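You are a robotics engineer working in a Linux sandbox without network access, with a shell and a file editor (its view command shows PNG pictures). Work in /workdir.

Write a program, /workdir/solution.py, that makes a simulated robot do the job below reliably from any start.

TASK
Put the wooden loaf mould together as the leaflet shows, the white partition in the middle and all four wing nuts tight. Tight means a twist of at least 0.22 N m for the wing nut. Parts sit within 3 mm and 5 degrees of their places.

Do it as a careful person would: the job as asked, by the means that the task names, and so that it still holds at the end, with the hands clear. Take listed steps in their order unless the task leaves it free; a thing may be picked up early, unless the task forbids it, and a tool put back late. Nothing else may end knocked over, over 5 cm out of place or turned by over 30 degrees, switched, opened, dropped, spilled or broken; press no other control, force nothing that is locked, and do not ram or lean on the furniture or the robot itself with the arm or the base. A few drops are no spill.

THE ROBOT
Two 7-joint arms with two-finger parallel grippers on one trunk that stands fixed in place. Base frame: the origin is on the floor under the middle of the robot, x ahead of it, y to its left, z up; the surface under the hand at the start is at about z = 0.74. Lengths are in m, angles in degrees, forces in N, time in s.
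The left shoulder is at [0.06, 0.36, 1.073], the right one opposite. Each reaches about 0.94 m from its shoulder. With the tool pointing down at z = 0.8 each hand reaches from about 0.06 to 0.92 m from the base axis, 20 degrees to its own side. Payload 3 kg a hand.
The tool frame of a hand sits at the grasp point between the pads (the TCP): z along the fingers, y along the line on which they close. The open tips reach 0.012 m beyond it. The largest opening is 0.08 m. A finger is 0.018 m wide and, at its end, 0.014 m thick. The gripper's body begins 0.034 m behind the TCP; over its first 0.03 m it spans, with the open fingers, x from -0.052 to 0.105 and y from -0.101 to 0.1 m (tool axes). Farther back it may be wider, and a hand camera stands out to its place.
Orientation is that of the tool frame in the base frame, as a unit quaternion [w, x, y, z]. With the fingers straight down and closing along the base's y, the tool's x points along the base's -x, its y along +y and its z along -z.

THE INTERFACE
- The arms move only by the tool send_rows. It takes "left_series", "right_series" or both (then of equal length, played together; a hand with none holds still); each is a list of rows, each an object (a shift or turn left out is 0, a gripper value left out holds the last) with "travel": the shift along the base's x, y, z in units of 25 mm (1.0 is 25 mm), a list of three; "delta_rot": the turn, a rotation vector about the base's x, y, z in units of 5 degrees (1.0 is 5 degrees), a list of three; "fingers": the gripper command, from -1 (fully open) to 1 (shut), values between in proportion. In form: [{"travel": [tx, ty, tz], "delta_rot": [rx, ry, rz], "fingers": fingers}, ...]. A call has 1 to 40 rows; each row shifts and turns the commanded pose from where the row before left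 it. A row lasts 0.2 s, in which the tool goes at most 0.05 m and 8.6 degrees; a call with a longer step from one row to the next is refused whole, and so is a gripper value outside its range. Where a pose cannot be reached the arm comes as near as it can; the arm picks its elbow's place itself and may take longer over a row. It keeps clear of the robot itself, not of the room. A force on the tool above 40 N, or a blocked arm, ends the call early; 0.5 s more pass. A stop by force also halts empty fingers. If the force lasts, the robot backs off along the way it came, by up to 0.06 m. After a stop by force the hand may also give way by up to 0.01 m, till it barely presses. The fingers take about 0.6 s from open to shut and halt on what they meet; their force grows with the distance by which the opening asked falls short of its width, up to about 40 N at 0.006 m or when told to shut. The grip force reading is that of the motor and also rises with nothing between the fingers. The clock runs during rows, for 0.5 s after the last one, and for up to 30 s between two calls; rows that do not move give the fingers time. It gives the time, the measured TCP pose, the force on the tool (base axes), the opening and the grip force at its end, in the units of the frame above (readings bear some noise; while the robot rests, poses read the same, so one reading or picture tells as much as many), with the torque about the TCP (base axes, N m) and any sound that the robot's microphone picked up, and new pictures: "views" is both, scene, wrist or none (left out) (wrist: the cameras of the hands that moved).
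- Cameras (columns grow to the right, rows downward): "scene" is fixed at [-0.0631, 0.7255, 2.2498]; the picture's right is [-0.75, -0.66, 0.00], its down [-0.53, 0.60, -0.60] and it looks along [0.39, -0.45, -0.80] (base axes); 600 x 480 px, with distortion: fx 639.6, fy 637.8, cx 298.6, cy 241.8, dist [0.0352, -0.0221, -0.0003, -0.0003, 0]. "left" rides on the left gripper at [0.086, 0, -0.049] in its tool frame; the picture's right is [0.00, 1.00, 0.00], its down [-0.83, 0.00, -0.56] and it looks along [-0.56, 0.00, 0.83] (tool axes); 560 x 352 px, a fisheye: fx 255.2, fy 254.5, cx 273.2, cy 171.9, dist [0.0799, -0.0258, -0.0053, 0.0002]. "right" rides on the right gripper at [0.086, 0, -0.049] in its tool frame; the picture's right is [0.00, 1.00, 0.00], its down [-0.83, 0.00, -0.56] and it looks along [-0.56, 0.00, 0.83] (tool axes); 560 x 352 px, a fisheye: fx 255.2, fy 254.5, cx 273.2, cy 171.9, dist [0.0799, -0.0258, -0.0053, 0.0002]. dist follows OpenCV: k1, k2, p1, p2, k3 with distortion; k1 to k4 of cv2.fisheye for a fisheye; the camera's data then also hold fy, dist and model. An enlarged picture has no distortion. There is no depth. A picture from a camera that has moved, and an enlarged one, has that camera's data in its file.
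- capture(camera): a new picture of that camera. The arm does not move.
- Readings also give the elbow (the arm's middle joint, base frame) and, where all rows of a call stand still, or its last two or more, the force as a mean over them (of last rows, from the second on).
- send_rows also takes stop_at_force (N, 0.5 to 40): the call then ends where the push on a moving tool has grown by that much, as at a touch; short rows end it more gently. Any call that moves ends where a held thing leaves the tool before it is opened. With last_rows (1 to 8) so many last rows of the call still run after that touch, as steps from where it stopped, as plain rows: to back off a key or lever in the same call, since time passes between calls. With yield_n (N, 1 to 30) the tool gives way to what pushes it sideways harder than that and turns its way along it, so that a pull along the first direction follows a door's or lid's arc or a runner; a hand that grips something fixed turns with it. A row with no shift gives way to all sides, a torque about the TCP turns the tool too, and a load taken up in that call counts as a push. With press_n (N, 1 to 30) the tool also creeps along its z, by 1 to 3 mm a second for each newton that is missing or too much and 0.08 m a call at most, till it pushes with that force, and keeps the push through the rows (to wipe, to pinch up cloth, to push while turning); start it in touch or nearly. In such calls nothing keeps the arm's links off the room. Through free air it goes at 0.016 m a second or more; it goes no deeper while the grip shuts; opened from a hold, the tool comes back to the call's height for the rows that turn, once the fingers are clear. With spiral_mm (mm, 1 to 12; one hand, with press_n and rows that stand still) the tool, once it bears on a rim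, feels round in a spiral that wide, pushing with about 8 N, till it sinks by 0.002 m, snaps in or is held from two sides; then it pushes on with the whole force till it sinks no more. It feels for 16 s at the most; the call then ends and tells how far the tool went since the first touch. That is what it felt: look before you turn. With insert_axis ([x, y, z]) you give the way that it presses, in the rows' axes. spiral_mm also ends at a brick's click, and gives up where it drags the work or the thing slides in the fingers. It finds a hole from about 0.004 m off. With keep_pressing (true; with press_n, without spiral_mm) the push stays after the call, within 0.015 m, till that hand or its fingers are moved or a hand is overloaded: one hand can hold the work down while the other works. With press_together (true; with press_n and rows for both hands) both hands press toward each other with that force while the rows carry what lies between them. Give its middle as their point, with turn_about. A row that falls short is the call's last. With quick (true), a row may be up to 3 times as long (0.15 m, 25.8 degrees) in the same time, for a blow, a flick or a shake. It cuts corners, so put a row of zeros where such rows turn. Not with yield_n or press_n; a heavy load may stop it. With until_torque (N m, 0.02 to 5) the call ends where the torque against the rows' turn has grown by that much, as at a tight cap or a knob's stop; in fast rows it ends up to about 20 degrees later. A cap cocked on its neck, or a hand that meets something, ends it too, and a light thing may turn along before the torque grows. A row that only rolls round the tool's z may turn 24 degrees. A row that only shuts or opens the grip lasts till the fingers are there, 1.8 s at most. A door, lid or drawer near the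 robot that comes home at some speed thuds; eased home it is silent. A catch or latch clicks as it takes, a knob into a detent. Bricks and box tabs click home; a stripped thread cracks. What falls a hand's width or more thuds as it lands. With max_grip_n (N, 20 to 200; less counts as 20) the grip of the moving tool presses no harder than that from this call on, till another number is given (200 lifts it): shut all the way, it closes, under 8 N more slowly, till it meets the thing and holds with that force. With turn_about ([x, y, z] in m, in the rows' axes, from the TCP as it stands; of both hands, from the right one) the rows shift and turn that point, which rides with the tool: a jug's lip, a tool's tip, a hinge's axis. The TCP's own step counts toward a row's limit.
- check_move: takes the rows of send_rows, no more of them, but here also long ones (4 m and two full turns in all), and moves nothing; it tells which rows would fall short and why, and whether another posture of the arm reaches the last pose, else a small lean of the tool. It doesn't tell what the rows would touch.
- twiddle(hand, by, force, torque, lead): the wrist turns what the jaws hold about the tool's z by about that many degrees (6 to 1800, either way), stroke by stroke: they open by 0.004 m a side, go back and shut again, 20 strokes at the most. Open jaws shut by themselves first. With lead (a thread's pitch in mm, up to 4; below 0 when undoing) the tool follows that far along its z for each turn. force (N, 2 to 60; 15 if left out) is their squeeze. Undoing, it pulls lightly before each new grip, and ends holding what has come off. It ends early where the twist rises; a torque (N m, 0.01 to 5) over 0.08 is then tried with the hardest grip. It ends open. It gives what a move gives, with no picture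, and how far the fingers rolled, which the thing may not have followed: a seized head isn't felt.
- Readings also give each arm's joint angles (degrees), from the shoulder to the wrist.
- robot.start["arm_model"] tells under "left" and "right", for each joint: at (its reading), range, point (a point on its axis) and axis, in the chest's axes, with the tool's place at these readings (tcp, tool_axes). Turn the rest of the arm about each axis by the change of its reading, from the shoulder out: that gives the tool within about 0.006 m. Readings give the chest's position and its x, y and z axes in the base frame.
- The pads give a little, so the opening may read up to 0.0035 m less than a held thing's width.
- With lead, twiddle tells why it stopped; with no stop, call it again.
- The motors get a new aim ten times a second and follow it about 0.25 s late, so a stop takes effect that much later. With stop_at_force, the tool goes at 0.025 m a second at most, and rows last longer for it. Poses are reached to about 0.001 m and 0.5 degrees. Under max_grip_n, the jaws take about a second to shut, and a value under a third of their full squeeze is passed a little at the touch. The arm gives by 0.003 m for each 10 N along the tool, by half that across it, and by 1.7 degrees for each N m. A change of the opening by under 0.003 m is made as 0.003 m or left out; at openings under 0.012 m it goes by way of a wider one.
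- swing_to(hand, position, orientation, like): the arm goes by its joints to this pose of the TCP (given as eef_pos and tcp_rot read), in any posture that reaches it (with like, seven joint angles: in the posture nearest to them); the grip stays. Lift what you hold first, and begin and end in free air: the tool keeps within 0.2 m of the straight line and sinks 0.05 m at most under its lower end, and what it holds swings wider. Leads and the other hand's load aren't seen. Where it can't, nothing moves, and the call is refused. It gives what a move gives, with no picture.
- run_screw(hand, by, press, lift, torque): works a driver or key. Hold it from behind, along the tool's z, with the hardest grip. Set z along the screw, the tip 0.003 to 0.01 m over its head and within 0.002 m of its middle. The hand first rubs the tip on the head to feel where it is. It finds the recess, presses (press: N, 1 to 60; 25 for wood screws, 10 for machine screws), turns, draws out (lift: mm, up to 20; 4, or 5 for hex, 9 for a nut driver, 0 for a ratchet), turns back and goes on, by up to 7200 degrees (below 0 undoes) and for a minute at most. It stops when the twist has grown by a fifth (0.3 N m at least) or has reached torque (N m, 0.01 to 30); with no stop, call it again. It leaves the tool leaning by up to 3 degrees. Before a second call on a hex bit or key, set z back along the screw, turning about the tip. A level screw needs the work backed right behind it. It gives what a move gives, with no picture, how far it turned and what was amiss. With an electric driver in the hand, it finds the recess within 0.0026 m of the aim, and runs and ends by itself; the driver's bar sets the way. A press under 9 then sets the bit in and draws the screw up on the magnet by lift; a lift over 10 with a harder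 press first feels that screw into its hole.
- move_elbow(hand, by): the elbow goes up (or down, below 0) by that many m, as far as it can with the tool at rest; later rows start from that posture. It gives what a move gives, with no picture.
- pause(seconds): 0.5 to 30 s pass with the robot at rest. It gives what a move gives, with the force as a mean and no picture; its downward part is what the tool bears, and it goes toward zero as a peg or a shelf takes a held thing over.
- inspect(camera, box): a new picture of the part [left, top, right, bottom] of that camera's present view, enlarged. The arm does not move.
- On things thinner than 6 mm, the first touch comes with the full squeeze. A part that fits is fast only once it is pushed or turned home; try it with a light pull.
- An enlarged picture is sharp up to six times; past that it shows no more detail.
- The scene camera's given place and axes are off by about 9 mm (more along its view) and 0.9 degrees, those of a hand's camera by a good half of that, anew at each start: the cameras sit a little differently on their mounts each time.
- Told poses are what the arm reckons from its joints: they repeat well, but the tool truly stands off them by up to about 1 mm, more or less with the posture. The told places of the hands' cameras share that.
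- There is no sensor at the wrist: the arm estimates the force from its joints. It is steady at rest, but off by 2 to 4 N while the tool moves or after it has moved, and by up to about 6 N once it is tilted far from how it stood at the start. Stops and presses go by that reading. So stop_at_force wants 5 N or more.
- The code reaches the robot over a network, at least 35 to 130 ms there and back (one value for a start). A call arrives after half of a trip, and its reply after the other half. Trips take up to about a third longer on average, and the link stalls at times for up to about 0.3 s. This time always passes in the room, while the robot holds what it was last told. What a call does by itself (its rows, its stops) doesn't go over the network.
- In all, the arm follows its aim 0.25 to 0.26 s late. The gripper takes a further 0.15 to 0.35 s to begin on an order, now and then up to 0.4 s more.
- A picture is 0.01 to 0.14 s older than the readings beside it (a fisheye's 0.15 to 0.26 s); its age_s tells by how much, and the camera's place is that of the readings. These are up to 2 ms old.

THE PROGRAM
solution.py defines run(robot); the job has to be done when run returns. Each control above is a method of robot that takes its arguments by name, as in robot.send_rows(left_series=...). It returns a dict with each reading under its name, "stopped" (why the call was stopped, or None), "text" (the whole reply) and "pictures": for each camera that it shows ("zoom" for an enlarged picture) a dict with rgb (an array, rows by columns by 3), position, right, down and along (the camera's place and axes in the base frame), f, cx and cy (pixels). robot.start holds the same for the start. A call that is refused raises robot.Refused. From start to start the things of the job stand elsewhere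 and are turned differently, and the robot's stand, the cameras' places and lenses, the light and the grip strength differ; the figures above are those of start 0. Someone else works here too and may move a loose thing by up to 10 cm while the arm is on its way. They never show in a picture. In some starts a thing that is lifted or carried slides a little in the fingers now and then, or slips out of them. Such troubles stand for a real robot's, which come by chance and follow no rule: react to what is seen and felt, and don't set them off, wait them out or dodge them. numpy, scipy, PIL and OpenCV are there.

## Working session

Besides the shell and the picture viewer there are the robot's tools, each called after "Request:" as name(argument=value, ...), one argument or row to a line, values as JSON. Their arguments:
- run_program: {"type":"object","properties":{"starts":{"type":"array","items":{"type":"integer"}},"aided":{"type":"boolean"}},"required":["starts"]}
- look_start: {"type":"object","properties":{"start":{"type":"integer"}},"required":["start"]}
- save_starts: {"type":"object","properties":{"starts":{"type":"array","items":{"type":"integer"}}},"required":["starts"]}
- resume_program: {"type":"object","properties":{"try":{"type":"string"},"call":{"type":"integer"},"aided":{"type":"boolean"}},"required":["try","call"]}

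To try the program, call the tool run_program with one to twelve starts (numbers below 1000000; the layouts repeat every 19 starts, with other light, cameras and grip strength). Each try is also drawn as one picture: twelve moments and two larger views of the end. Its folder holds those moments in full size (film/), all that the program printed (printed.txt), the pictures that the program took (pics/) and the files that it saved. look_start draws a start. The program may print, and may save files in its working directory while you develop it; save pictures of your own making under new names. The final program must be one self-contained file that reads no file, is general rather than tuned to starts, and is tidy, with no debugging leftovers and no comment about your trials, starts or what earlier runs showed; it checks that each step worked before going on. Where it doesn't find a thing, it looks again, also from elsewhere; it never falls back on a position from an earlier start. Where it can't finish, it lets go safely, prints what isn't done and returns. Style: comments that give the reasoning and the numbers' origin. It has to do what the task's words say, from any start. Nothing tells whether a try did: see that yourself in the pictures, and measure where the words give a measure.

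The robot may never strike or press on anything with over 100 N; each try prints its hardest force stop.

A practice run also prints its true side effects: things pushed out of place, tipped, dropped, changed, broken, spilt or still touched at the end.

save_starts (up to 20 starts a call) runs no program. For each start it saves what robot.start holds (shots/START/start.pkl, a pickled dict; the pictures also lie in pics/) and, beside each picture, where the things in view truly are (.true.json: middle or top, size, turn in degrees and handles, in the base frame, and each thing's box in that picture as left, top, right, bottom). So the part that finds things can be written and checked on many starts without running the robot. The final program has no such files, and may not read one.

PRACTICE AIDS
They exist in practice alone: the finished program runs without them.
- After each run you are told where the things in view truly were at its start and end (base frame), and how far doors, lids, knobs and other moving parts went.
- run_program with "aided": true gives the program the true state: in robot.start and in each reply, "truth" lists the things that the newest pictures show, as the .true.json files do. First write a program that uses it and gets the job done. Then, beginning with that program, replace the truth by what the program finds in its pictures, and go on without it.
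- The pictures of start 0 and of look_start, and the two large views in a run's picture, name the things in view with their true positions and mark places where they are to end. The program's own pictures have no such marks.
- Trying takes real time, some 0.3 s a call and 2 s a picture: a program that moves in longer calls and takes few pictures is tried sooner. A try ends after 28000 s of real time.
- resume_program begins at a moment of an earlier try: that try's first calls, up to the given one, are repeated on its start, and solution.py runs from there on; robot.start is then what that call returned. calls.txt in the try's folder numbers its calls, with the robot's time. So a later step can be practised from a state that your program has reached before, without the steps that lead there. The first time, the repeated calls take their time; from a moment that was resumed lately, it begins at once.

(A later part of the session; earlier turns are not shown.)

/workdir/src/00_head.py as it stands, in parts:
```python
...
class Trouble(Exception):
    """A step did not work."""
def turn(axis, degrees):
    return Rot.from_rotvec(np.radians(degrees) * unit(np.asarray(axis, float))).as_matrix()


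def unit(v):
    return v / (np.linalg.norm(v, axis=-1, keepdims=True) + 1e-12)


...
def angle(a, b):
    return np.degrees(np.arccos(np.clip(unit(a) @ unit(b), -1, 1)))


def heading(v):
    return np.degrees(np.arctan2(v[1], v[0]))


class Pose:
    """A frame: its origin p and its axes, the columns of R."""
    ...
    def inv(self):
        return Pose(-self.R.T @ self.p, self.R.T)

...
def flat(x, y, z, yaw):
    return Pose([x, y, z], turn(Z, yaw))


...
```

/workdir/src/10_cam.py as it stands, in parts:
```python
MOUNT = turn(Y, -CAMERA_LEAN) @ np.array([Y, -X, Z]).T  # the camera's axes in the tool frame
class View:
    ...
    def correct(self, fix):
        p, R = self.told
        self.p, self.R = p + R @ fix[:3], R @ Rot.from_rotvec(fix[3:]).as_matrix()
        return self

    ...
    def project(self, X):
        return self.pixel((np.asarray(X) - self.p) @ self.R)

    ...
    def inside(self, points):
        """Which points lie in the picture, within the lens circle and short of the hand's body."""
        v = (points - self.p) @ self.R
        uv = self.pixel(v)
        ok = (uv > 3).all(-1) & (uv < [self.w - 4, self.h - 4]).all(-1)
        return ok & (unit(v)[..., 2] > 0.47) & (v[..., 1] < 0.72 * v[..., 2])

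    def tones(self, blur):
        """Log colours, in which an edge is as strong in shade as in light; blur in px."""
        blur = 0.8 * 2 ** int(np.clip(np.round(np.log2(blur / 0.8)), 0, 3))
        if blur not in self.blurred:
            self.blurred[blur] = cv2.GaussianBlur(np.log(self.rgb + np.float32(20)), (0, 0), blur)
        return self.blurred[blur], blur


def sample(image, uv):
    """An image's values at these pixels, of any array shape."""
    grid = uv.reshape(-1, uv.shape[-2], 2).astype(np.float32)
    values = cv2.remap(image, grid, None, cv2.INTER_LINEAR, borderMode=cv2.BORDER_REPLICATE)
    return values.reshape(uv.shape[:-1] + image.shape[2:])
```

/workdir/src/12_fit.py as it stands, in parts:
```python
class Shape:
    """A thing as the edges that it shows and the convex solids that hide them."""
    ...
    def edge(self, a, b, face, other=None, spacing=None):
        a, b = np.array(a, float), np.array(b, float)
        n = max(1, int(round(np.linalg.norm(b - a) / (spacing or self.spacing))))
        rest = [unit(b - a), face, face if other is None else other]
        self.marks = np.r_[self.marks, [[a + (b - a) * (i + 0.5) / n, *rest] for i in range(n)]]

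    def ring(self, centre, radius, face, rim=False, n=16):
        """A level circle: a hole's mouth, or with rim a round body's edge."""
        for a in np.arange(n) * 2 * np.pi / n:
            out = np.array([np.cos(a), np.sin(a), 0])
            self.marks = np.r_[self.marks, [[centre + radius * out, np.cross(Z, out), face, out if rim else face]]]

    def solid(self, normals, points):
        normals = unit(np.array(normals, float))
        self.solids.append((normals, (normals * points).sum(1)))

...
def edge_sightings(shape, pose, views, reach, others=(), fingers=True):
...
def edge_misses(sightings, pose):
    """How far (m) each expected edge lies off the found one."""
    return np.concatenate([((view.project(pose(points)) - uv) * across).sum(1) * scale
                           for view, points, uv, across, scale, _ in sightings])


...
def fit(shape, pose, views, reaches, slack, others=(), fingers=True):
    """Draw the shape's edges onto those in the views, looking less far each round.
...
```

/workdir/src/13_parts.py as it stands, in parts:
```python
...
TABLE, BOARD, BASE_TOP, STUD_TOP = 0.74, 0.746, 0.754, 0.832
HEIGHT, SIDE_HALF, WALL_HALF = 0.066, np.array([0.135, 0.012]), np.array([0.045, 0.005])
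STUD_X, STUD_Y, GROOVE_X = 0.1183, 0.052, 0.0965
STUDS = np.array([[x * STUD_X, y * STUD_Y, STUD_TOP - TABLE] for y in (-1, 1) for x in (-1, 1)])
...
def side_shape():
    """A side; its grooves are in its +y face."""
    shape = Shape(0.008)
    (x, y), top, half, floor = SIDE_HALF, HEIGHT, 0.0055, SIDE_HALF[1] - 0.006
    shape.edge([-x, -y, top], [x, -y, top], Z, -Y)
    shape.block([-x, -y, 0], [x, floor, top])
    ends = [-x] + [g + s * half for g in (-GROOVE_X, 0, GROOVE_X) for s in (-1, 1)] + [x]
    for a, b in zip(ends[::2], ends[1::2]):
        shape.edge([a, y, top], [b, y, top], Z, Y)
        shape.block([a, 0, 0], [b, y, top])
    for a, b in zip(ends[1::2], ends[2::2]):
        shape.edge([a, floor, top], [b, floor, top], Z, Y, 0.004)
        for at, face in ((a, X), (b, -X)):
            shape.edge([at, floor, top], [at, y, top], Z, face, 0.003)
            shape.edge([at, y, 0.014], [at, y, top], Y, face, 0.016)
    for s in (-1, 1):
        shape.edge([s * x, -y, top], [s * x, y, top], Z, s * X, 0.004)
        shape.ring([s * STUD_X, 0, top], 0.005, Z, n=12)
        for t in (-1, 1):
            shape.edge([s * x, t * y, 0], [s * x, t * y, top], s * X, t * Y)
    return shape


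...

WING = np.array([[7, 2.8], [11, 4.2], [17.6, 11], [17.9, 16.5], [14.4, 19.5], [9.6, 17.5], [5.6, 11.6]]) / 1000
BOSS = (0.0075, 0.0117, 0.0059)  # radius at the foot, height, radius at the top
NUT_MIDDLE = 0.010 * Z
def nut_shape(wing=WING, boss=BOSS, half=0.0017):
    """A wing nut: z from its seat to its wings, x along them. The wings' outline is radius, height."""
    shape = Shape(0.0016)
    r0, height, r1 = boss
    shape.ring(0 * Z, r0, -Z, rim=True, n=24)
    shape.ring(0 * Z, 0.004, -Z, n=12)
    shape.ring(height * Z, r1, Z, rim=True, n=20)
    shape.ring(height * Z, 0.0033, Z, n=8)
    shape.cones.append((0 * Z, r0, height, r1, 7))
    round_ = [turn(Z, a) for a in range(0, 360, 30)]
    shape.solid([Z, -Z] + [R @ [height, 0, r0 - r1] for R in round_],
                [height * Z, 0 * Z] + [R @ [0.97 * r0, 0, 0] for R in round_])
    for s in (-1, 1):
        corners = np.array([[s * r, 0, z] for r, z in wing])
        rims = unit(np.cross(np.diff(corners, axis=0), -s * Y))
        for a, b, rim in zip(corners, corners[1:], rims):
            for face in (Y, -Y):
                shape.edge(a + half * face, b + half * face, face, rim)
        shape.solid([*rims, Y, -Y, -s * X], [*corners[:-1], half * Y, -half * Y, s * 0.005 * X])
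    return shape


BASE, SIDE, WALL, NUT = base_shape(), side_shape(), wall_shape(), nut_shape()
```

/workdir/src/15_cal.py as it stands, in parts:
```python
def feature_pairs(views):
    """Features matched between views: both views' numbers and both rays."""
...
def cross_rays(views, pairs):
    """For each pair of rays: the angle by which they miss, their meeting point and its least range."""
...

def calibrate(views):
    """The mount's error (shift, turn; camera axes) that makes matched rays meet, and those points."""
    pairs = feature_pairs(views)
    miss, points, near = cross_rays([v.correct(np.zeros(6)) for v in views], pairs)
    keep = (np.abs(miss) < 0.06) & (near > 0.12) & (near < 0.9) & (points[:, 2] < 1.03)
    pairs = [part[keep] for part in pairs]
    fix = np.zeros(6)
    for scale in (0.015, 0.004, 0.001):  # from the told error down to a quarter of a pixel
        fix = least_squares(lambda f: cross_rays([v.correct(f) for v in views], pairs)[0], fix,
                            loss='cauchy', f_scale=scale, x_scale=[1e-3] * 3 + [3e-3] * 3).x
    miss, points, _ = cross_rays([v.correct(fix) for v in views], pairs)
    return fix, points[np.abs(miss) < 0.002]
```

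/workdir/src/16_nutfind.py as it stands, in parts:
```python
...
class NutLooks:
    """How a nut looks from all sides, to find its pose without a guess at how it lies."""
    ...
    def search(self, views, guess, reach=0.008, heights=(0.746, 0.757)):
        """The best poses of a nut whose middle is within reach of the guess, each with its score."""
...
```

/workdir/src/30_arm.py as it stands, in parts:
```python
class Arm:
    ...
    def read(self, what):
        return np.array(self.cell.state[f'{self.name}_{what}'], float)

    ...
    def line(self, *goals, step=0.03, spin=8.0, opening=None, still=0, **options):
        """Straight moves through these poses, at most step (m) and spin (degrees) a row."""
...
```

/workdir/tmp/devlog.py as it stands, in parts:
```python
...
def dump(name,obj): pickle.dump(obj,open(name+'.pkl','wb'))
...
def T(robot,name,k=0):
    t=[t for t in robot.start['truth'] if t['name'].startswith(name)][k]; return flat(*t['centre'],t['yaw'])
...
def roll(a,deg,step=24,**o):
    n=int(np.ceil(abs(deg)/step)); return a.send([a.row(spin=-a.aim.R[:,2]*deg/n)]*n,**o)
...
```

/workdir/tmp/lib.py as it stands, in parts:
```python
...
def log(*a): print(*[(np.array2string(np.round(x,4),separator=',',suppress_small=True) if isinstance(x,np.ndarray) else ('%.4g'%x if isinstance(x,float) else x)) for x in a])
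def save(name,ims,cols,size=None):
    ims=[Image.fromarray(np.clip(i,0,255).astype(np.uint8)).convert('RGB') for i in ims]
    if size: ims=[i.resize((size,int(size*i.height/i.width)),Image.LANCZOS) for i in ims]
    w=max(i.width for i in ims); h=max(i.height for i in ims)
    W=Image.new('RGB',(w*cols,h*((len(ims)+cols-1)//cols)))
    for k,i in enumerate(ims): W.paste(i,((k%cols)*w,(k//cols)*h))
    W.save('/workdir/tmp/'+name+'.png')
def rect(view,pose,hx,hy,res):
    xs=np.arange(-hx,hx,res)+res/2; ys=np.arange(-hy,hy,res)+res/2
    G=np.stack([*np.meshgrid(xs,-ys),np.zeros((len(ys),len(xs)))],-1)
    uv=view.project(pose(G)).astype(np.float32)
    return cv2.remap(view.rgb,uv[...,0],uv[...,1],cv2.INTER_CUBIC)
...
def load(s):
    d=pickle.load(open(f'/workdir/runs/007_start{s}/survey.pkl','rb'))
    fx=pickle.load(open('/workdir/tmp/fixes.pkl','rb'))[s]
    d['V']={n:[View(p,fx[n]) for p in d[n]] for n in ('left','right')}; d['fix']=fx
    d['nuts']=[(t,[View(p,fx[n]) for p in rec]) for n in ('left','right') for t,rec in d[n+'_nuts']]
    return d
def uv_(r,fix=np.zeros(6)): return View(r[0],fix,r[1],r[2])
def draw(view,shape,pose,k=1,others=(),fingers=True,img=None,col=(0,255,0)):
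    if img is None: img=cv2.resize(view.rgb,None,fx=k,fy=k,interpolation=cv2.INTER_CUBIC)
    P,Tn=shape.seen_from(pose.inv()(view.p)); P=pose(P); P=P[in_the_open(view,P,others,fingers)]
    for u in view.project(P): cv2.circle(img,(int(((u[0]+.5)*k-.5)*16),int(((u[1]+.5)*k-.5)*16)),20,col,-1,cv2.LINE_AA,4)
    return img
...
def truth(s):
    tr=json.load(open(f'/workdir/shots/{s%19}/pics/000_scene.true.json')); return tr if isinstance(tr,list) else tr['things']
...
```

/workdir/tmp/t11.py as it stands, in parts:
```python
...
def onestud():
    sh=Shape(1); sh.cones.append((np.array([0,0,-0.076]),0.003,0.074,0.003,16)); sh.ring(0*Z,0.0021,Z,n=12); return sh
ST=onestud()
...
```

```bash
cd /workdir; python3 - <<'EOF'
s=open('src/15_cal.py').read()
i=s.index('def calibrate(')
s=s[:i]+'''def pad_shape(opening):
    """Where each black pad borders on its white finger, and its far edge; in the tool frame."""
    shape = Shape(0.001)
    for s in (-1, 1):
        for a, b in (((9.0, 9.43, 8.5), (9.0, 9.43, -6.33)), ((9.0, 8.03, -6.33), (-7.68, 8.03, -6.33)),
                     ((-7.68, 2, -6.33), (-7.68, 7, -6.33))):
            shape.edge(*((np.array(end) / 1000 + opening / 2 * Y) * [1, s, 1] for end in (a, b)), X)
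    return shape


def calibrate(views, pad_views):
    """The mount's error (shift, turn; camera axes), and the points that the views have in common.

    Matched rays have to meet, which tells the turn well; the pads, 0.1 m off, then tell the shift.
    """
    pairs = feature_pairs(views)
    miss, points, near = cross_rays([v.correct(np.zeros(6)) for v in views], pairs)
    keep = (np.abs(miss) < 0.06) & (near > 0.12) & (near < 0.9) & (points[:, 2] < 1.03)
    pairs = [part[keep] for part in pairs]
    tool, pads, sightings = pad_views[0].tool, pad_shape(pad_views[0].opening), []

    def misses(fix):
        for view in views + pad_views:
            view.correct(fix)
        return np.r_[cross_rays(views, pairs)[0], 8 * edge_misses(sightings, tool) if sightings else []]

    fix = np.zeros(6)
    for scale, reach in ((0.015, 0), (0.004, 0), (0.001, 0), (0.005, 0.003), (0.002, 0.001), (0.001, 0.0004)):
        if reach:
            sightings = edge_sightings(pads, tool, pad_views, reach, fingers=False)
        fix = least_squares(misses, fix, loss='cauchy', f_scale=scale, x_scale=[1e-3] * 3 + [3e-3] * 3).x
        misses(fix)
    miss, points, _ = cross_rays(views, pairs)
    if (np.abs(miss) < 0.002).sum() < 60 or not sightings or np.median(np.abs(edge_misses(sightings, tool))) > 0.0002:
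        raise Trouble('the hand camera could not be calibrated')
    return fix, points[np.abs(miss) < 0.002]
'''
open('src/15_cal.py','w').write(s)
EOF
cat > tmp/t19.py <<'EOF'
exec(open('/workdir/tmp/lib.py').read())
exec(open('/workdir/tmp/t11.py').read().split('ST=onestud()')[0].split('\n',1)[1]); ST=onestud()
for s in (17,16,7,3):
  D=pickle.load(open(f'/workdir/runs/011_start{s}/e2.pkl','rb'))
  for arm,d in D.items():
    V=[uv_(r) for r in d['survey']];F=[uv_(r) for r in d['fingers']]; t0=time.time()
    fix,P=calibrate(V,F)
    W=[uv_(r,fix) for r in d['studs']]; p,sup,n=fit(ST,Pose(d['stud']),W,(0.003,0.0015,0.001,0.0005),np.array([.003]*3+[0]*3))
    out=[]
    for v in W:
        q_,su,_=fit(ST,p,[v],(0.001,0.0005,0.0003),np.array([.003,.003,0]+[0]*3)); out.append(v.R.T@(q_.p-p.p)*1000)
    log('start',s,arm,len(P),((fix-d['fix'])*1000).round(2),p.p,sup,time.time()-t0)
    log('      ',np.array(out)[:,0].round(1).tolist(),np.array(out)[:,1].round(1).tolist())
EOF
python3 tmp/t19.py
```

```text
start 17 left 583 [-0.44,-0.02,-0.97,-0.38, 0.67,-0.43] [0.5906,0.0967,0.8323] 0.6022 1.185
       [-0.0, 0.0, 0.1, 0.1, 0.0, -0.1, -0.1, -0.1, -0.2, -0.1, 0.1, 0.2, 0.2, 0.1, 0.6] [0.2, -0.2, 0.0, -0.1, -0.2, 0.0, 0.0, 0.1, -0.0, 0.0, -0.0, -0.1, -0.1, -0.4, -0.3]
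start 17 right 380 [ 1.1 , 1.39, 0.65, 3.06,-1.65,-1.27] [0.5435,0.0029,0.8324] 0.239 0.8853
       [-0.2, 0.7, 0.1, 0.2, -0.1, 0.3, -0.1, -0.1, 0.1, 0.1, 0.3, 0.4, 0.0, 0.7, -0.0] [0.1, -0.7, 0.3, 0.6, 0.2, -0.1, 0.4, 0.1, 0.0, -0.0, 0.5, 0.3, -0.3, 0.4, 0.0]
start 16 left 594 [-0.94,-0.19,-1.03,-0.71, 1.4 , 0.36] [0.5685,0.0792,0.832 ] 0.6134 0.9323
       [0.2, 0.1, -0.0, -0.0, -0.0, 0.1, -0.1, -0.0, -0.1, 0.4, 0.0, -0.1, -0.0, -0.1, 0.1] [0.1, -0.4, -0.4, -0.4, -0.0, -0.1, -0.1, -0.1, -0.3, 0.0, 0.1, 0.1, 0.2, 0.0, 0.1]
start 16 right 549 [-0.75,-0.88,-0.68,-2.  , 1.24,-0.05] [ 0.5565,-0.0248, 0.8321] 0.6201 0.8523
       [0.0, -0.1, 0.1, -0.0, -0.0, -0.2, -0.0, -0.1, -0.3, 0.0, -0.1, -0.0, 0.2, 0.1, 0.1] [-0.1, -0.1, 0.0, -0.0, -0.1, -0.0, 0.0, -0.0, -0.1, -0.2, 0.0, -0.2, 0.2, 0.2, -0.2]
start 7 left 648 [-0.37, 0.47,-1.99, 0.01, 0.75, 1.28] [0.5562,0.0238,0.8324] 0.6326 0.9898
       [-0.0, -0.1, -0.1, -0.1, 0.1, 0.1, 0.1, 0.1, -0.1, -0.3, 0.1, 0.1, 0.0, 0.0, 0.1] [0.1, 0.5, 0.5, 0.5, -0.3, 0.2, 0.3, 0.3, 0.2, 0.3, -0.1, 0.3, -0.1, -0.4, -0.0]
start 7 right 508 [-1.04,-0.6 ,-0.67,-1.54, 1.63, 0.04] [0.5558,0.0243,0.8322] 0.6418 1.055
       [-0.0, -0.1, -0.1, 0.0, -0.2, 0.1, -0.0, -0.0, 0.2, 0.0, 0.1, -0.1, -0.1, -0.0, -0.0] [0.0, -0.0, 0.0, 0.1, -0.2, 0.2, -0.1, 0.1, 0.0, 0.2, 0.2, 0.0, -0.3, -0.0, -0.3]
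start 3 left 464 [-0.47,-0.34,-1.73,-1.39, 0.64, 0.05] [0.6699,0.0851,0.8322] 0.6628 0.95
       [0.1, -0.0, -0.0, -0.0, 0.1, 0.1, -0.0, 0.1, 0.1, 0.1, 0.1, -0.1, 0.1, 0.1] [0.0, 0.0, 0.1, 0.1, 0.1, 0.1, 0.1, 0.1, 0.1, 0.1, 0.1, 0.2, -0.4, -0.1]
start 3 right 473 [-0.99,-0.49,-0.85,-1.31, 1.51,-1.09] [ 0.6564,-0.1505, 0.8321] 0.5831 0.8815
       [0.0, 0.0, -0.1, -0.0, -0.2, -0.2, 0.3, -0.0, -0.1, -0.1, -0.2, 0.1, 0.1, 0.1, 0.3] [0.0, -0.3, -0.1, 0.0, -0.1, 0.2, 0.1, -0.2, 0.2, 0.3, 0.0, -0.1, -0.0, 0.1, -0.0]
```

```bash
cd /workdir; python3 - <<'EOF'
s=open('src/15_cal.py').read()
s=s.replace('''def calibrate(views, pad_views):''','''def pad_shift(pads, views):
    """The shift (tool axes, within 6 mm) at which the pads' edges part black from white best."""
    points, tangents = pads.marks[:, 0], pads.marks[:, 1]
    outward = np.where(np.abs(tangents[:, 1:2]) > 0.9, -X, np.sign(points[:, 1:2]) * Y) * 0.0006
    shifts = np.mgrid[-6:6.1:0.6, -6:6.1:0.6, -6:6.1:0.6].reshape(3, -1).T / 1000
    contrast = 0
    for view in views:
        seen = view.inside(view.tool(points))
        white, black = (sample(view.tones(1.6)[0][..., 1], view.project(view.tool(
            (points + s * outward)[seen] + shifts[:, None]))) for s in (1, -1))
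        contrast = contrast + np.minimum(white - black, 0.6).sum(1)
    return shifts[contrast.argmax()]


def calibrate(views, pad_views):''')
s=s.replace('''(0.001, 0), (0.005, 0.003), (0.002, 0.001), (0.001, 0.0004)):
        if reach:
''','''(0.001, 0), (0.003, 0.001), (0.001, 0.0004)):
        if reach and not sightings:
            fix[:3] -= MOUNT.T @ pad_shift(pads, pad_views)
            misses(fix)
        if reach:
''')
open('src/15_cal.py','w').write(s)
EOF
python3 tmp/t19.py | grep start
```

```text
start 17 left 583 [-0.44,-0.02,-0.97,-0.38, 0.67,-0.43] [0.5906,0.0967,0.8323] 0.6018 1.33
start 17 right 383 [-1.28,-1.07,-2.61,-3.42, 2.27,-1.72] [0.5455,0.002 ,0.8321] 0.6769 0.9435
start 16 left 594 [-0.94,-0.19,-1.03,-0.7 , 1.4 , 0.35] [0.5685,0.0792,0.832 ] 0.6159 1.027
start 16 right 548 [-0.75,-0.88,-0.68,-2.  , 1.24,-0.07] [ 0.5565,-0.0248, 0.8321] 0.6187 0.9238
start 7 left 648 [-0.37, 0.47,-1.99, 0.01, 0.74, 1.27] [0.5562,0.0238,0.8324] 0.632 1.013
start 7 right 509 [-1.04,-0.61,-0.67,-1.55, 1.63,-0.03] [0.5558,0.0243,0.8322] 0.6421 1.101
start 3 left 465 [-0.47,-0.34,-1.73,-1.39, 0.64, 0.06] [0.6699,0.0851,0.8322] 0.6625 0.9894
start 3 right 473 [-0.99,-0.49,-0.85,-1.32, 1.51,-1.09] [ 0.6564,-0.1505, 0.832 ] 0.5844 0.9304
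```

```bash
cd /workdir; cat > tmp/t20.py <<'EOF'
exec(open('/workdir/tmp/lib.py').read())
L=NutLooks(); data=[]
for s in (13,16,17,18):
    d=pickle.load(open(f'/workdir/runs/010_start{s}/e1.pkl','rb'))
    fix,_=calibrate([uv_(r) for r in d['survey']],[uv_(d['open'])])
    for t,W in d['nuts']:
        if s==16 and t['tilt']==0: continue
        W=[uv_(r,fix) for r in W]; p=np.array(t['centre'])
        F=L.search(W,p); R=[fit(NUT,p_,W,(0.002,0.0012,0.0008,0.0006),np.array([.004,.004,.004,15,15,15])) for p_,_ in F]
        N=max(R,key=lambda r:r[1])[0]; log(s,t['centre'],t['tilt'],N(NUT_MIDDLE),N.p,angle(N.R[:,2],Z),np.array([r[1] for r in R]).round(2))
        data.append((t,W,N))
pickle.dump([(t,[(v.pic,v.tool.p,v.opening) for v in W],np.r_[W[0].told[1].T@(W[0].p-W[0].told[0]),Rot.from_matrix(W[0].told[1].T@W[0].R).as_rotvec()],N.p,N.R) for t,W,N in data],open('tmp/nutdata.pkl','wb'))
ims=[]
for k in (0,1,3,4): ims+=[draw(v,NUT,data[k][2])[60:500,60:500] for v in data[k][1]]
save('a',ims,4)
EOF
python3 tmp/t20.py
```

```text
13 [0.509, -0.292, 0.752] 116 [ 0.5089,-0.2924, 0.752 ] [ 0.5001,-0.2911, 0.7565] 116.9 [0.57,0.38,0.29,0.55,0.33,0.26]
13 [0.523, -0.337, 0.756] 0 [ 0.5227,-0.3379, 0.7556] [ 0.5227,-0.3379, 0.7456] 0.1971 [0.54,0.42,0.29,0.29,0.31,0.34]
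16 [0.764, 0.463, 0.752] 98 [0.7652,0.4624,0.7517] [0.7649,0.4724,0.7523] 93.41 [0.49,0.62,0.46,0.44,0.56,0.3 ]
17 [0.506, -0.266, 0.747] 94 [ 0.505 ,-0.2668, 0.7465] [ 0.5011,-0.2759, 0.7475] 96.12 [0.46,0.52,0.36,0.39,0.26,0.32]
17 [0.554, -0.328, 0.756] 0 [ 0.5537,-0.3284, 0.7556] [ 0.5537,-0.3285, 0.7456] 0.1821 [0.56,0.5 ,0.31,0.27,0.26,0.23]
18 [0.367, -0.259, 0.752] 98 [ 0.3669,-0.2591, 0.7519] [ 0.3636,-0.2498, 0.7532] 97.5 [0.52,0.39,0.33,0.35,0.3 ,0.32]
18 [0.361, -0.205, 0.756] 0 [ 0.3613,-0.205 , 0.7555] [ 0.3613,-0.205 , 0.7455] 0.154 [0.5 ,0.5 ,0.23,0.27,0.3 ,0.23]
```

View /workdir/tmp/a.png

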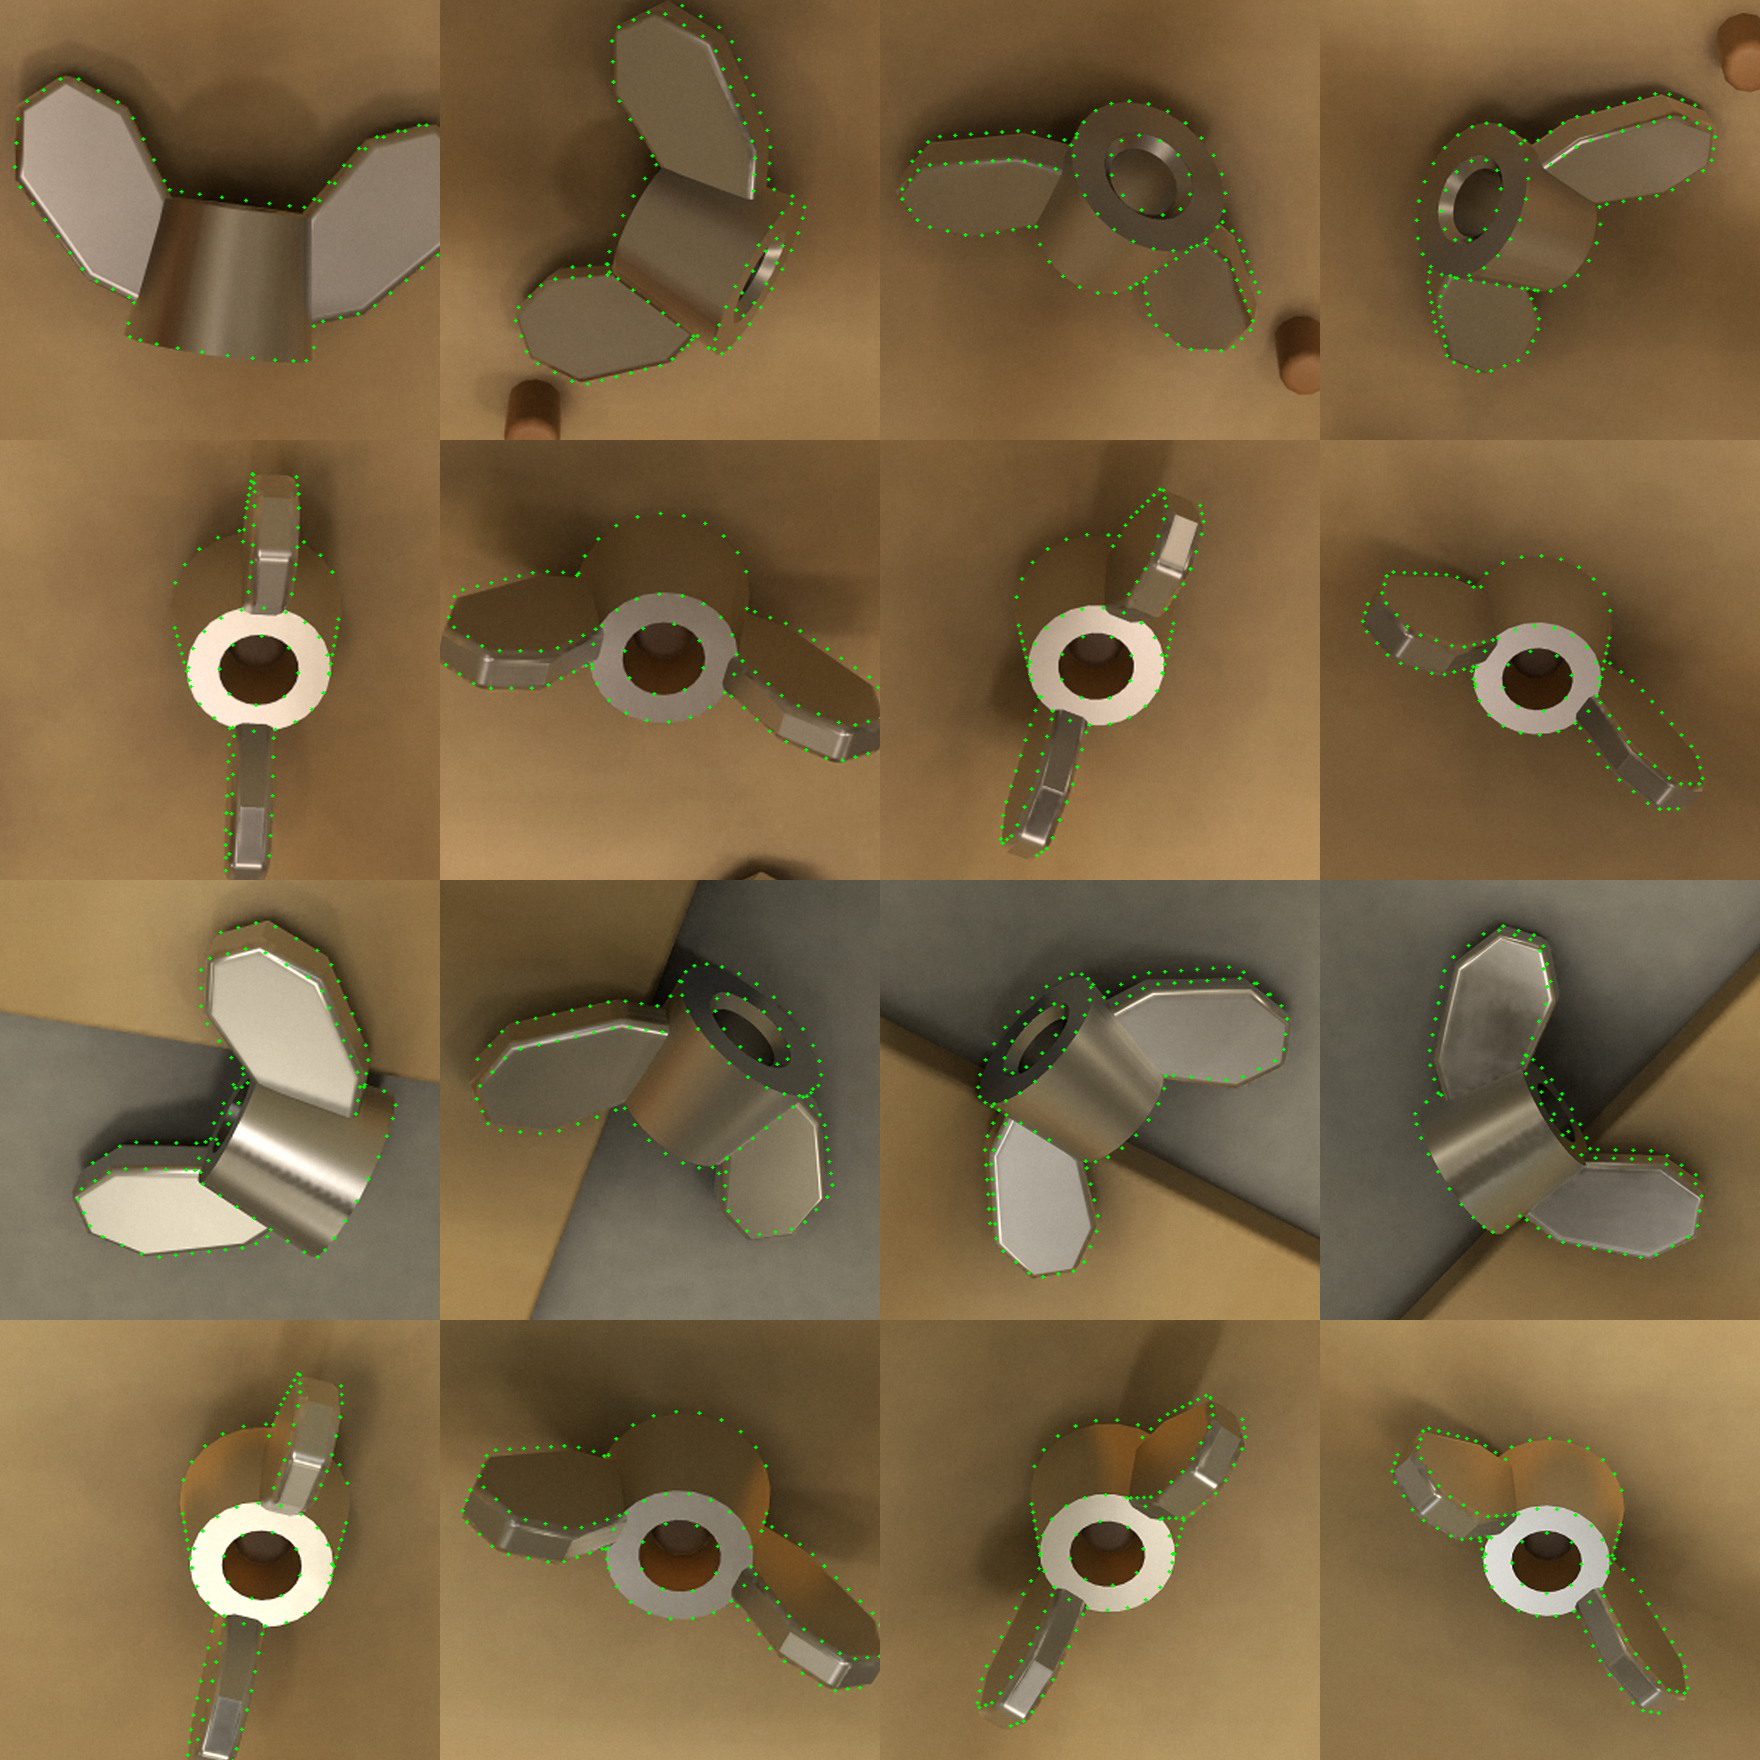

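```bash
cd /workdir; cat > tmp/t21.py <<'EOF'
exec(open('/workdir/tmp/lib.py').read())
D=[(t,[uv_(r,fix) for r in W],Pose(p,R)) for t,W,fix,p,R in pickle.load(open('/workdir/tmp/nutdata.pkl','rb'))]
def mk(x):
    x=x/1000; wing=x[:14].reshape(7,2); r0,height,r1,half,rc,rb=x[14:]
    shape = Shape(0.0016)
    shape.ring(0 * Z, r0, -Z, rim=True, n=24)
    shape.ring(0 * Z, rc, -Z, n=12)
    shape.ring(height * Z, r1, Z, rim=True, n=20)
    shape.ring(height * Z, rb, Z, n=8)
    shape.cones.append((0 * Z, r0, height, r1, 7))
    round_ = [turn(Z, a) for a in range(0, 360, 30)]
    shape.solid([Z, -Z] + [R @ [height, 0, r0 - r1] for R in round_],[height * Z, 0 * Z] + [R @ [0.97 * r0, 0, 0] for R in round_])
    for s in (-1, 1):
        corners = np.array([[s * r, 0, z] for r, z in wing])
        rims = unit(np.cross(np.diff(corners, axis=0), -s * Y))
        for face in (Y,-Y):
            for a, b, rim,n in zip(corners, corners[1:], rims,(3,6,3,3,3,4)):
                shape.edge(a + half * face, b + half * face, face, rim, np.linalg.norm(b-a)/n)
            shape.edge(corners[0]+half*face,corners[-1]+half*face,face,spacing=np.linalg.norm(corners[0]-corners[-1])/5)
        shape.solid([*rims, Y, -Y, -s * X], [*corners[:-1], half * Y, -half * Y, s * 0.005 * X])
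    return shape
x=np.r_[WING.ravel()*1000,7.4,11.2,5.9,1.7,3.9,3.25]
def score(x,reach):
    sh=mk(x); a=[]
    for t,W,N in D:
        S=edge_sightings(sh,N,W,reach); m=edge_misses(S,N); a.append(np.concatenate([s[5] for s in S])*np.exp(-(m/(0.4*reach))**2))
    return np.concatenate(a).mean()
for rnd,(step,reach) in enumerate(((0.3,0.0008),(0.2,0.0006),(0.15,0.0005),(0.1,0.0004),(0.05,0.0004))):
    sh=mk(x)
    for i,(t,W,N) in enumerate(D):
        if t['tilt']==0: N=flat(N.p[0],N.p[1],0.746,heading(N.R[:,0]))
        N,sup,n=fit(sh,N,W,(0.001,0.0008,0.0006,0.0004),np.array([.002,.002,0.0002 if t['tilt']==0 else .002,5,5,5])); D[i]=(t,W,N)
    cur=score(x,reach)
    for k in range(len(x)):
        for d in (step,-step):
            y=x.copy(); y[k]+=d; s_=score(y,reach)
            if s_>cur: x,cur=y,s_; break
    log(cur,x.round(2))
for t,W,N in D: log(t['tilt'],angle(N.R[:,2],Z),90-angle(N.R[:,0],Z),N.p,N(NUT_MIDDLE),t['centre'])
ims=[]
for k in (0,2,3): ims+=[draw(v,mk(x),D[k][2])[60:500,60:500] for v in D[k][1]]
save('a',ims,4,380)
EOF
time python3 tmp/t21.py
```

```text
0.6287 [ 7.  , 2.8 ,10.7 , 4.5 ,17.3 ,11.  ,17.6 ,16.5 ,14.4 ,19.2 , 9.9 ,17.5 ,
  5.6 ,11.6 , 7.4 ,11.2 , 5.9 , 1.7 , 4.2 , 3.25]
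0.6087 [ 7.  , 2.8 ,10.7 , 4.5 ,17.1 ,11.  ,17.6 ,16.5 ,14.4 ,19.2 , 9.9 ,17.5 ,
  5.6 ,11.6 , 7.4 ,11.2 , 6.1 , 1.7 , 4.4 , 3.25]
0.5841 [ 6.85, 2.8 ,10.85, 4.5 ,17.1 ,11.15,17.6 ,16.5 ,14.4 ,19.2 , 9.75,17.5 ,
  5.75,11.75, 7.55,11.2 , 5.95, 1.7 , 4.4 , 3.25]
0.5491 [ 6.85, 2.8 ,10.85, 4.4 ,17.1 ,11.15,17.6 ,16.4 ,14.5 ,19.2 , 9.75,17.5 ,
  5.75,11.65, 7.55,11.2 , 6.05, 1.7 , 4.4 , 3.35]
0.553 [ 6.9 , 2.8 ,10.9 , 4.4 ,17.15,11.2 ,17.6 ,16.4 ,14.55,19.15, 9.75,17.5 ,
  5.75,11.65, 7.5 ,11.2 , 6.05, 1.7 , 4.35, 3.3 ]
116 116.3 0.8325 [ 0.5   ,-0.2911, 0.7564] [ 0.5089,-0.2924, 0.7519] [0.509, -0.292, 0.752]
0 0.2694 0.1027 [ 0.5227,-0.3378, 0.746 ] [ 0.5227,-0.3379, 0.756 ] [0.523, -0.337, 0.756]
98 97.88 -9.548 [0.765 ,0.4723,0.7533] [0.7652,0.4624,0.7519] [0.764, 0.463, 0.752]
94 94.74 -14.56 [ 0.5012,-0.2758, 0.7475] [ 0.5053,-0.2667, 0.7467] [0.506, -0.266, 0.747]
0 0.03073 0.00898 [ 0.5537,-0.3284, 0.746 ] [ 0.5537,-0.3284, 0.756 ] [0.554, -0.328, 0.756]
98 98.37 10.11 [ 0.3635,-0.2497, 0.7532] [ 0.3669,-0.259 , 0.7517] [0.367, -0.259, 0.752]
0 0.4791 -0.1384 [ 0.3613,-0.2052, 0.7459] [ 0.3613,-0.2051, 0.7559] [0.361, -0.205, 0.756]
real	0m10.660s
user	0m10.593s
sys	0m0.152s
```

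```bash
cd /workdir; python3 - <<'EOF'
s=open('src/13_parts.py').read()
s=s.replace("WING = np.array([[7, 2.8], [11, 4.2], [17.6, 11], [17.9, 16.5], [14.4, 19.5], [9.6, 17.5], [5.6, 11.6]]) / 1000","WING = np.array([[6.9, 2.8], [10.9, 4.4], [17.2, 11.2], [17.6, 16.4], [14.5, 19.2], [9.7, 17.5], [5.8, 11.6]]) / 1000")
s=s.replace("BOSS = (0.0075, 0.0117, 0.0059)","BOSS = (0.0075, 0.0112, 0.006)").replace("shape.ring(0 * Z, 0.004, -Z, n=12)","shape.ring(0 * Z, 0.0043, -Z, n=12)")
s=s.replace('''        for a, b, rim in zip(corners, corners[1:], rims):
            for face in (Y, -Y):
                shape.edge(a + half * face, b + half * face, face, rim)
''','''        for face in (Y, -Y):
            for a, b, rim in zip(corners, np.roll(corners, -1, 0), [*rims, face]):
                shape.edge(a + half * face, b + half * face, face, rim)
''')
s=s.replace("STUD_X, STUD_Y, GROOVE_X = 0.1183, 0.052, 0.0965","STUD_X, STUD_Y, GROOVE_X = 0.118, 0.052, 0.0965")
open('src/13_parts.py','w').write(s)
EOF
cat > tmp/t22.py <<'EOF'
exec(open('/workdir/tmp/lib.py').read())
ims=[]
for s in (8,15,18):
    g=pickle.load(open(f'/workdir/runs/009_start{s}/geo.pkl','rb'))['right']
    fix,_=calibrate([uv_(r) for r in g['survey']],[uv_(r) for r in g['fingers'][:2]])
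    t=[t for t in truth(s) if t['name'].startswith('grooved')][1]; C=[uv_(r,fix) for r in g['close'][:3]]
    p,sup,n=fit(SIDE,flat(*t['centre'][:2],BOARD,t['yaw']),C,(0.003,0.0015,0.001,0.0006),np.array([.003,.003,0.0001,.1,.1,2])); log(p.p,sup)
    row=[]
    for v,x in zip(C,(-0.11,0,0.11)):
        im=rect(v,p@Pose([x,0,HEIGHT]),0.028,0.016,0.0001).copy()
        for k in range(-28,29):
            cv2.line(im,(280+10*k,0),(280+10*k,12 if k%5==0 else 5),(255,255,255),1); cv2.line(im,(0,160+10*k),(12 if k%5==0 else 5,160+10*k),(255,255,255),1)
        ims.append(im)
save('a',ims,3)
EOF
python3 tmp/t22.py
```

```text
[ 0.5104,-0.1663, 0.746 ] 0.5702
[ 0.5042,-0.1219, 0.746 ] 0.5139
[ 0.4609,-0.1296, 0.746 ] 0.5055
```

View /workdir/tmp/a.png

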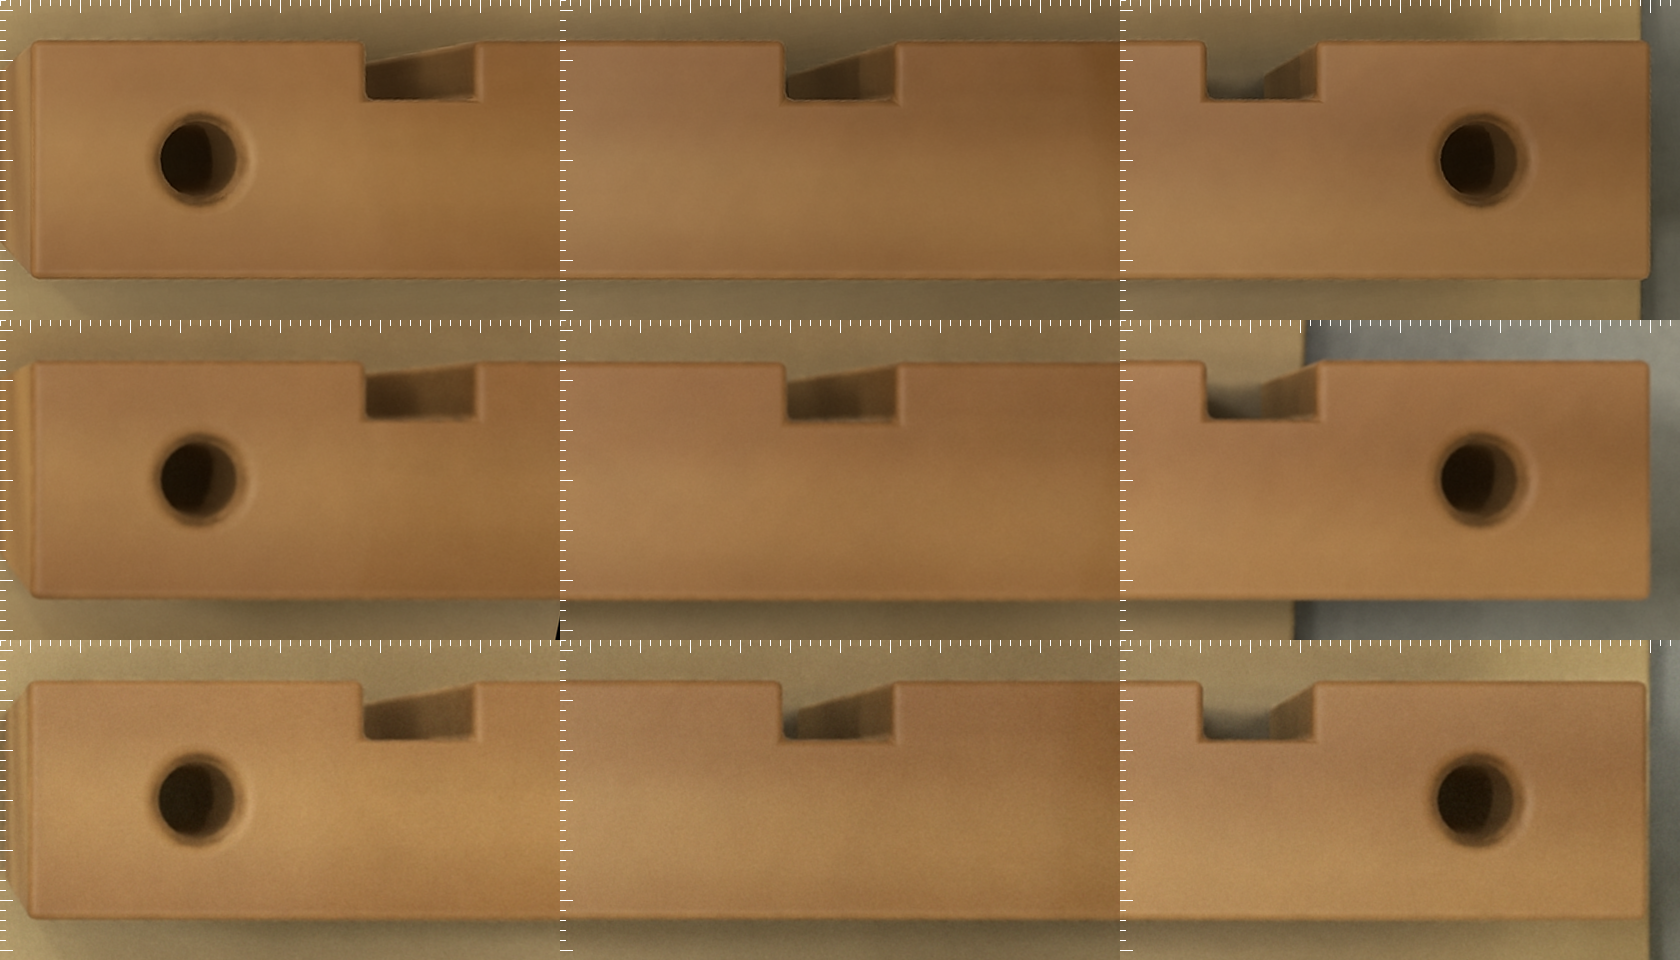

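```bash
cd /workdir; sed -i 's/0.118, 0.052, 0.0965/0.118, 0.052, 0.096/; s/shape.ring(\[s \* STUD_X, 0, top\], 0.005, Z, n=12)/shape.ring([s * STUD_X, 0, top - 0.0001], 0.0038, Z, n=12)/' src/13_parts.py; cat > tmp/t23.py <<'EOF'
exec(open('/workdir/tmp/lib.py').read())
ims=[]
for s in (17,7,3):
    D=pickle.load(open(f'/workdir/runs/011_start{s}/e2.pkl','rb'))
    for arm,d in D.items():
        t=[t for t in truth(s) if t['name'].startswith(arm+' mould')][0]; p=flat(*t['centre'][:2],BOARD,t['yaw']+90)
        v=uv_(d['survey'][1],d['fix']); ims.append(rect(v,p,0.17,0.125,0.0006))
save('a',ims,2)
for s in range(19):
    o=[]
    for t in truth(s):
        if 'parts board' in t['name']:
            p=flat(*t['centre'][:2],0,t['yaw']+90)
            o.append((t['name'][:1],t['yaw']+90,[(u['name'][0],(p.inv()(np.array(u['centre']))[:2]*1000).round().astype(int).tolist()) for u in truth(s) if u['name'] in('end wall','loaf partition') and np.linalg.norm(np.array(u['centre'][:2])-p.p[:2])<0.15]))
    if s<6: print(s,o)
EOF
python3 tmp/t23.py
```

```text
0 [('r', -6.0, [('e', [40, -5]), ('l', [39, -75])]), ('l', -7.0, [('e', [41, 30])])]
1 [('r', 3.0, [('e', [40, -5]), ('l', [39, -75])]), ('l', -4.0, [('e', [41, 30])])]
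2 [('r', -5.0, [('e', [41, -4]), ('l', [41, -75])]), ('l', 0.0, [('e', [40, 30])])]
3 [('l', -4.0, [('e', [40, 30])]), ('r', -5.0, [('e', [41, -5]), ('l', [41, -75])])]
4 [('l', -11.0, [('e', [40, 30])]), ('r', -6.0, [('e', [40, -5]), ('l', [39, -74])])]
5 [('l', -3.0, [('e', [40, 29])]), ('r', -3.0, [('e', [40, -6]), ('l', [40, -75])])]
```

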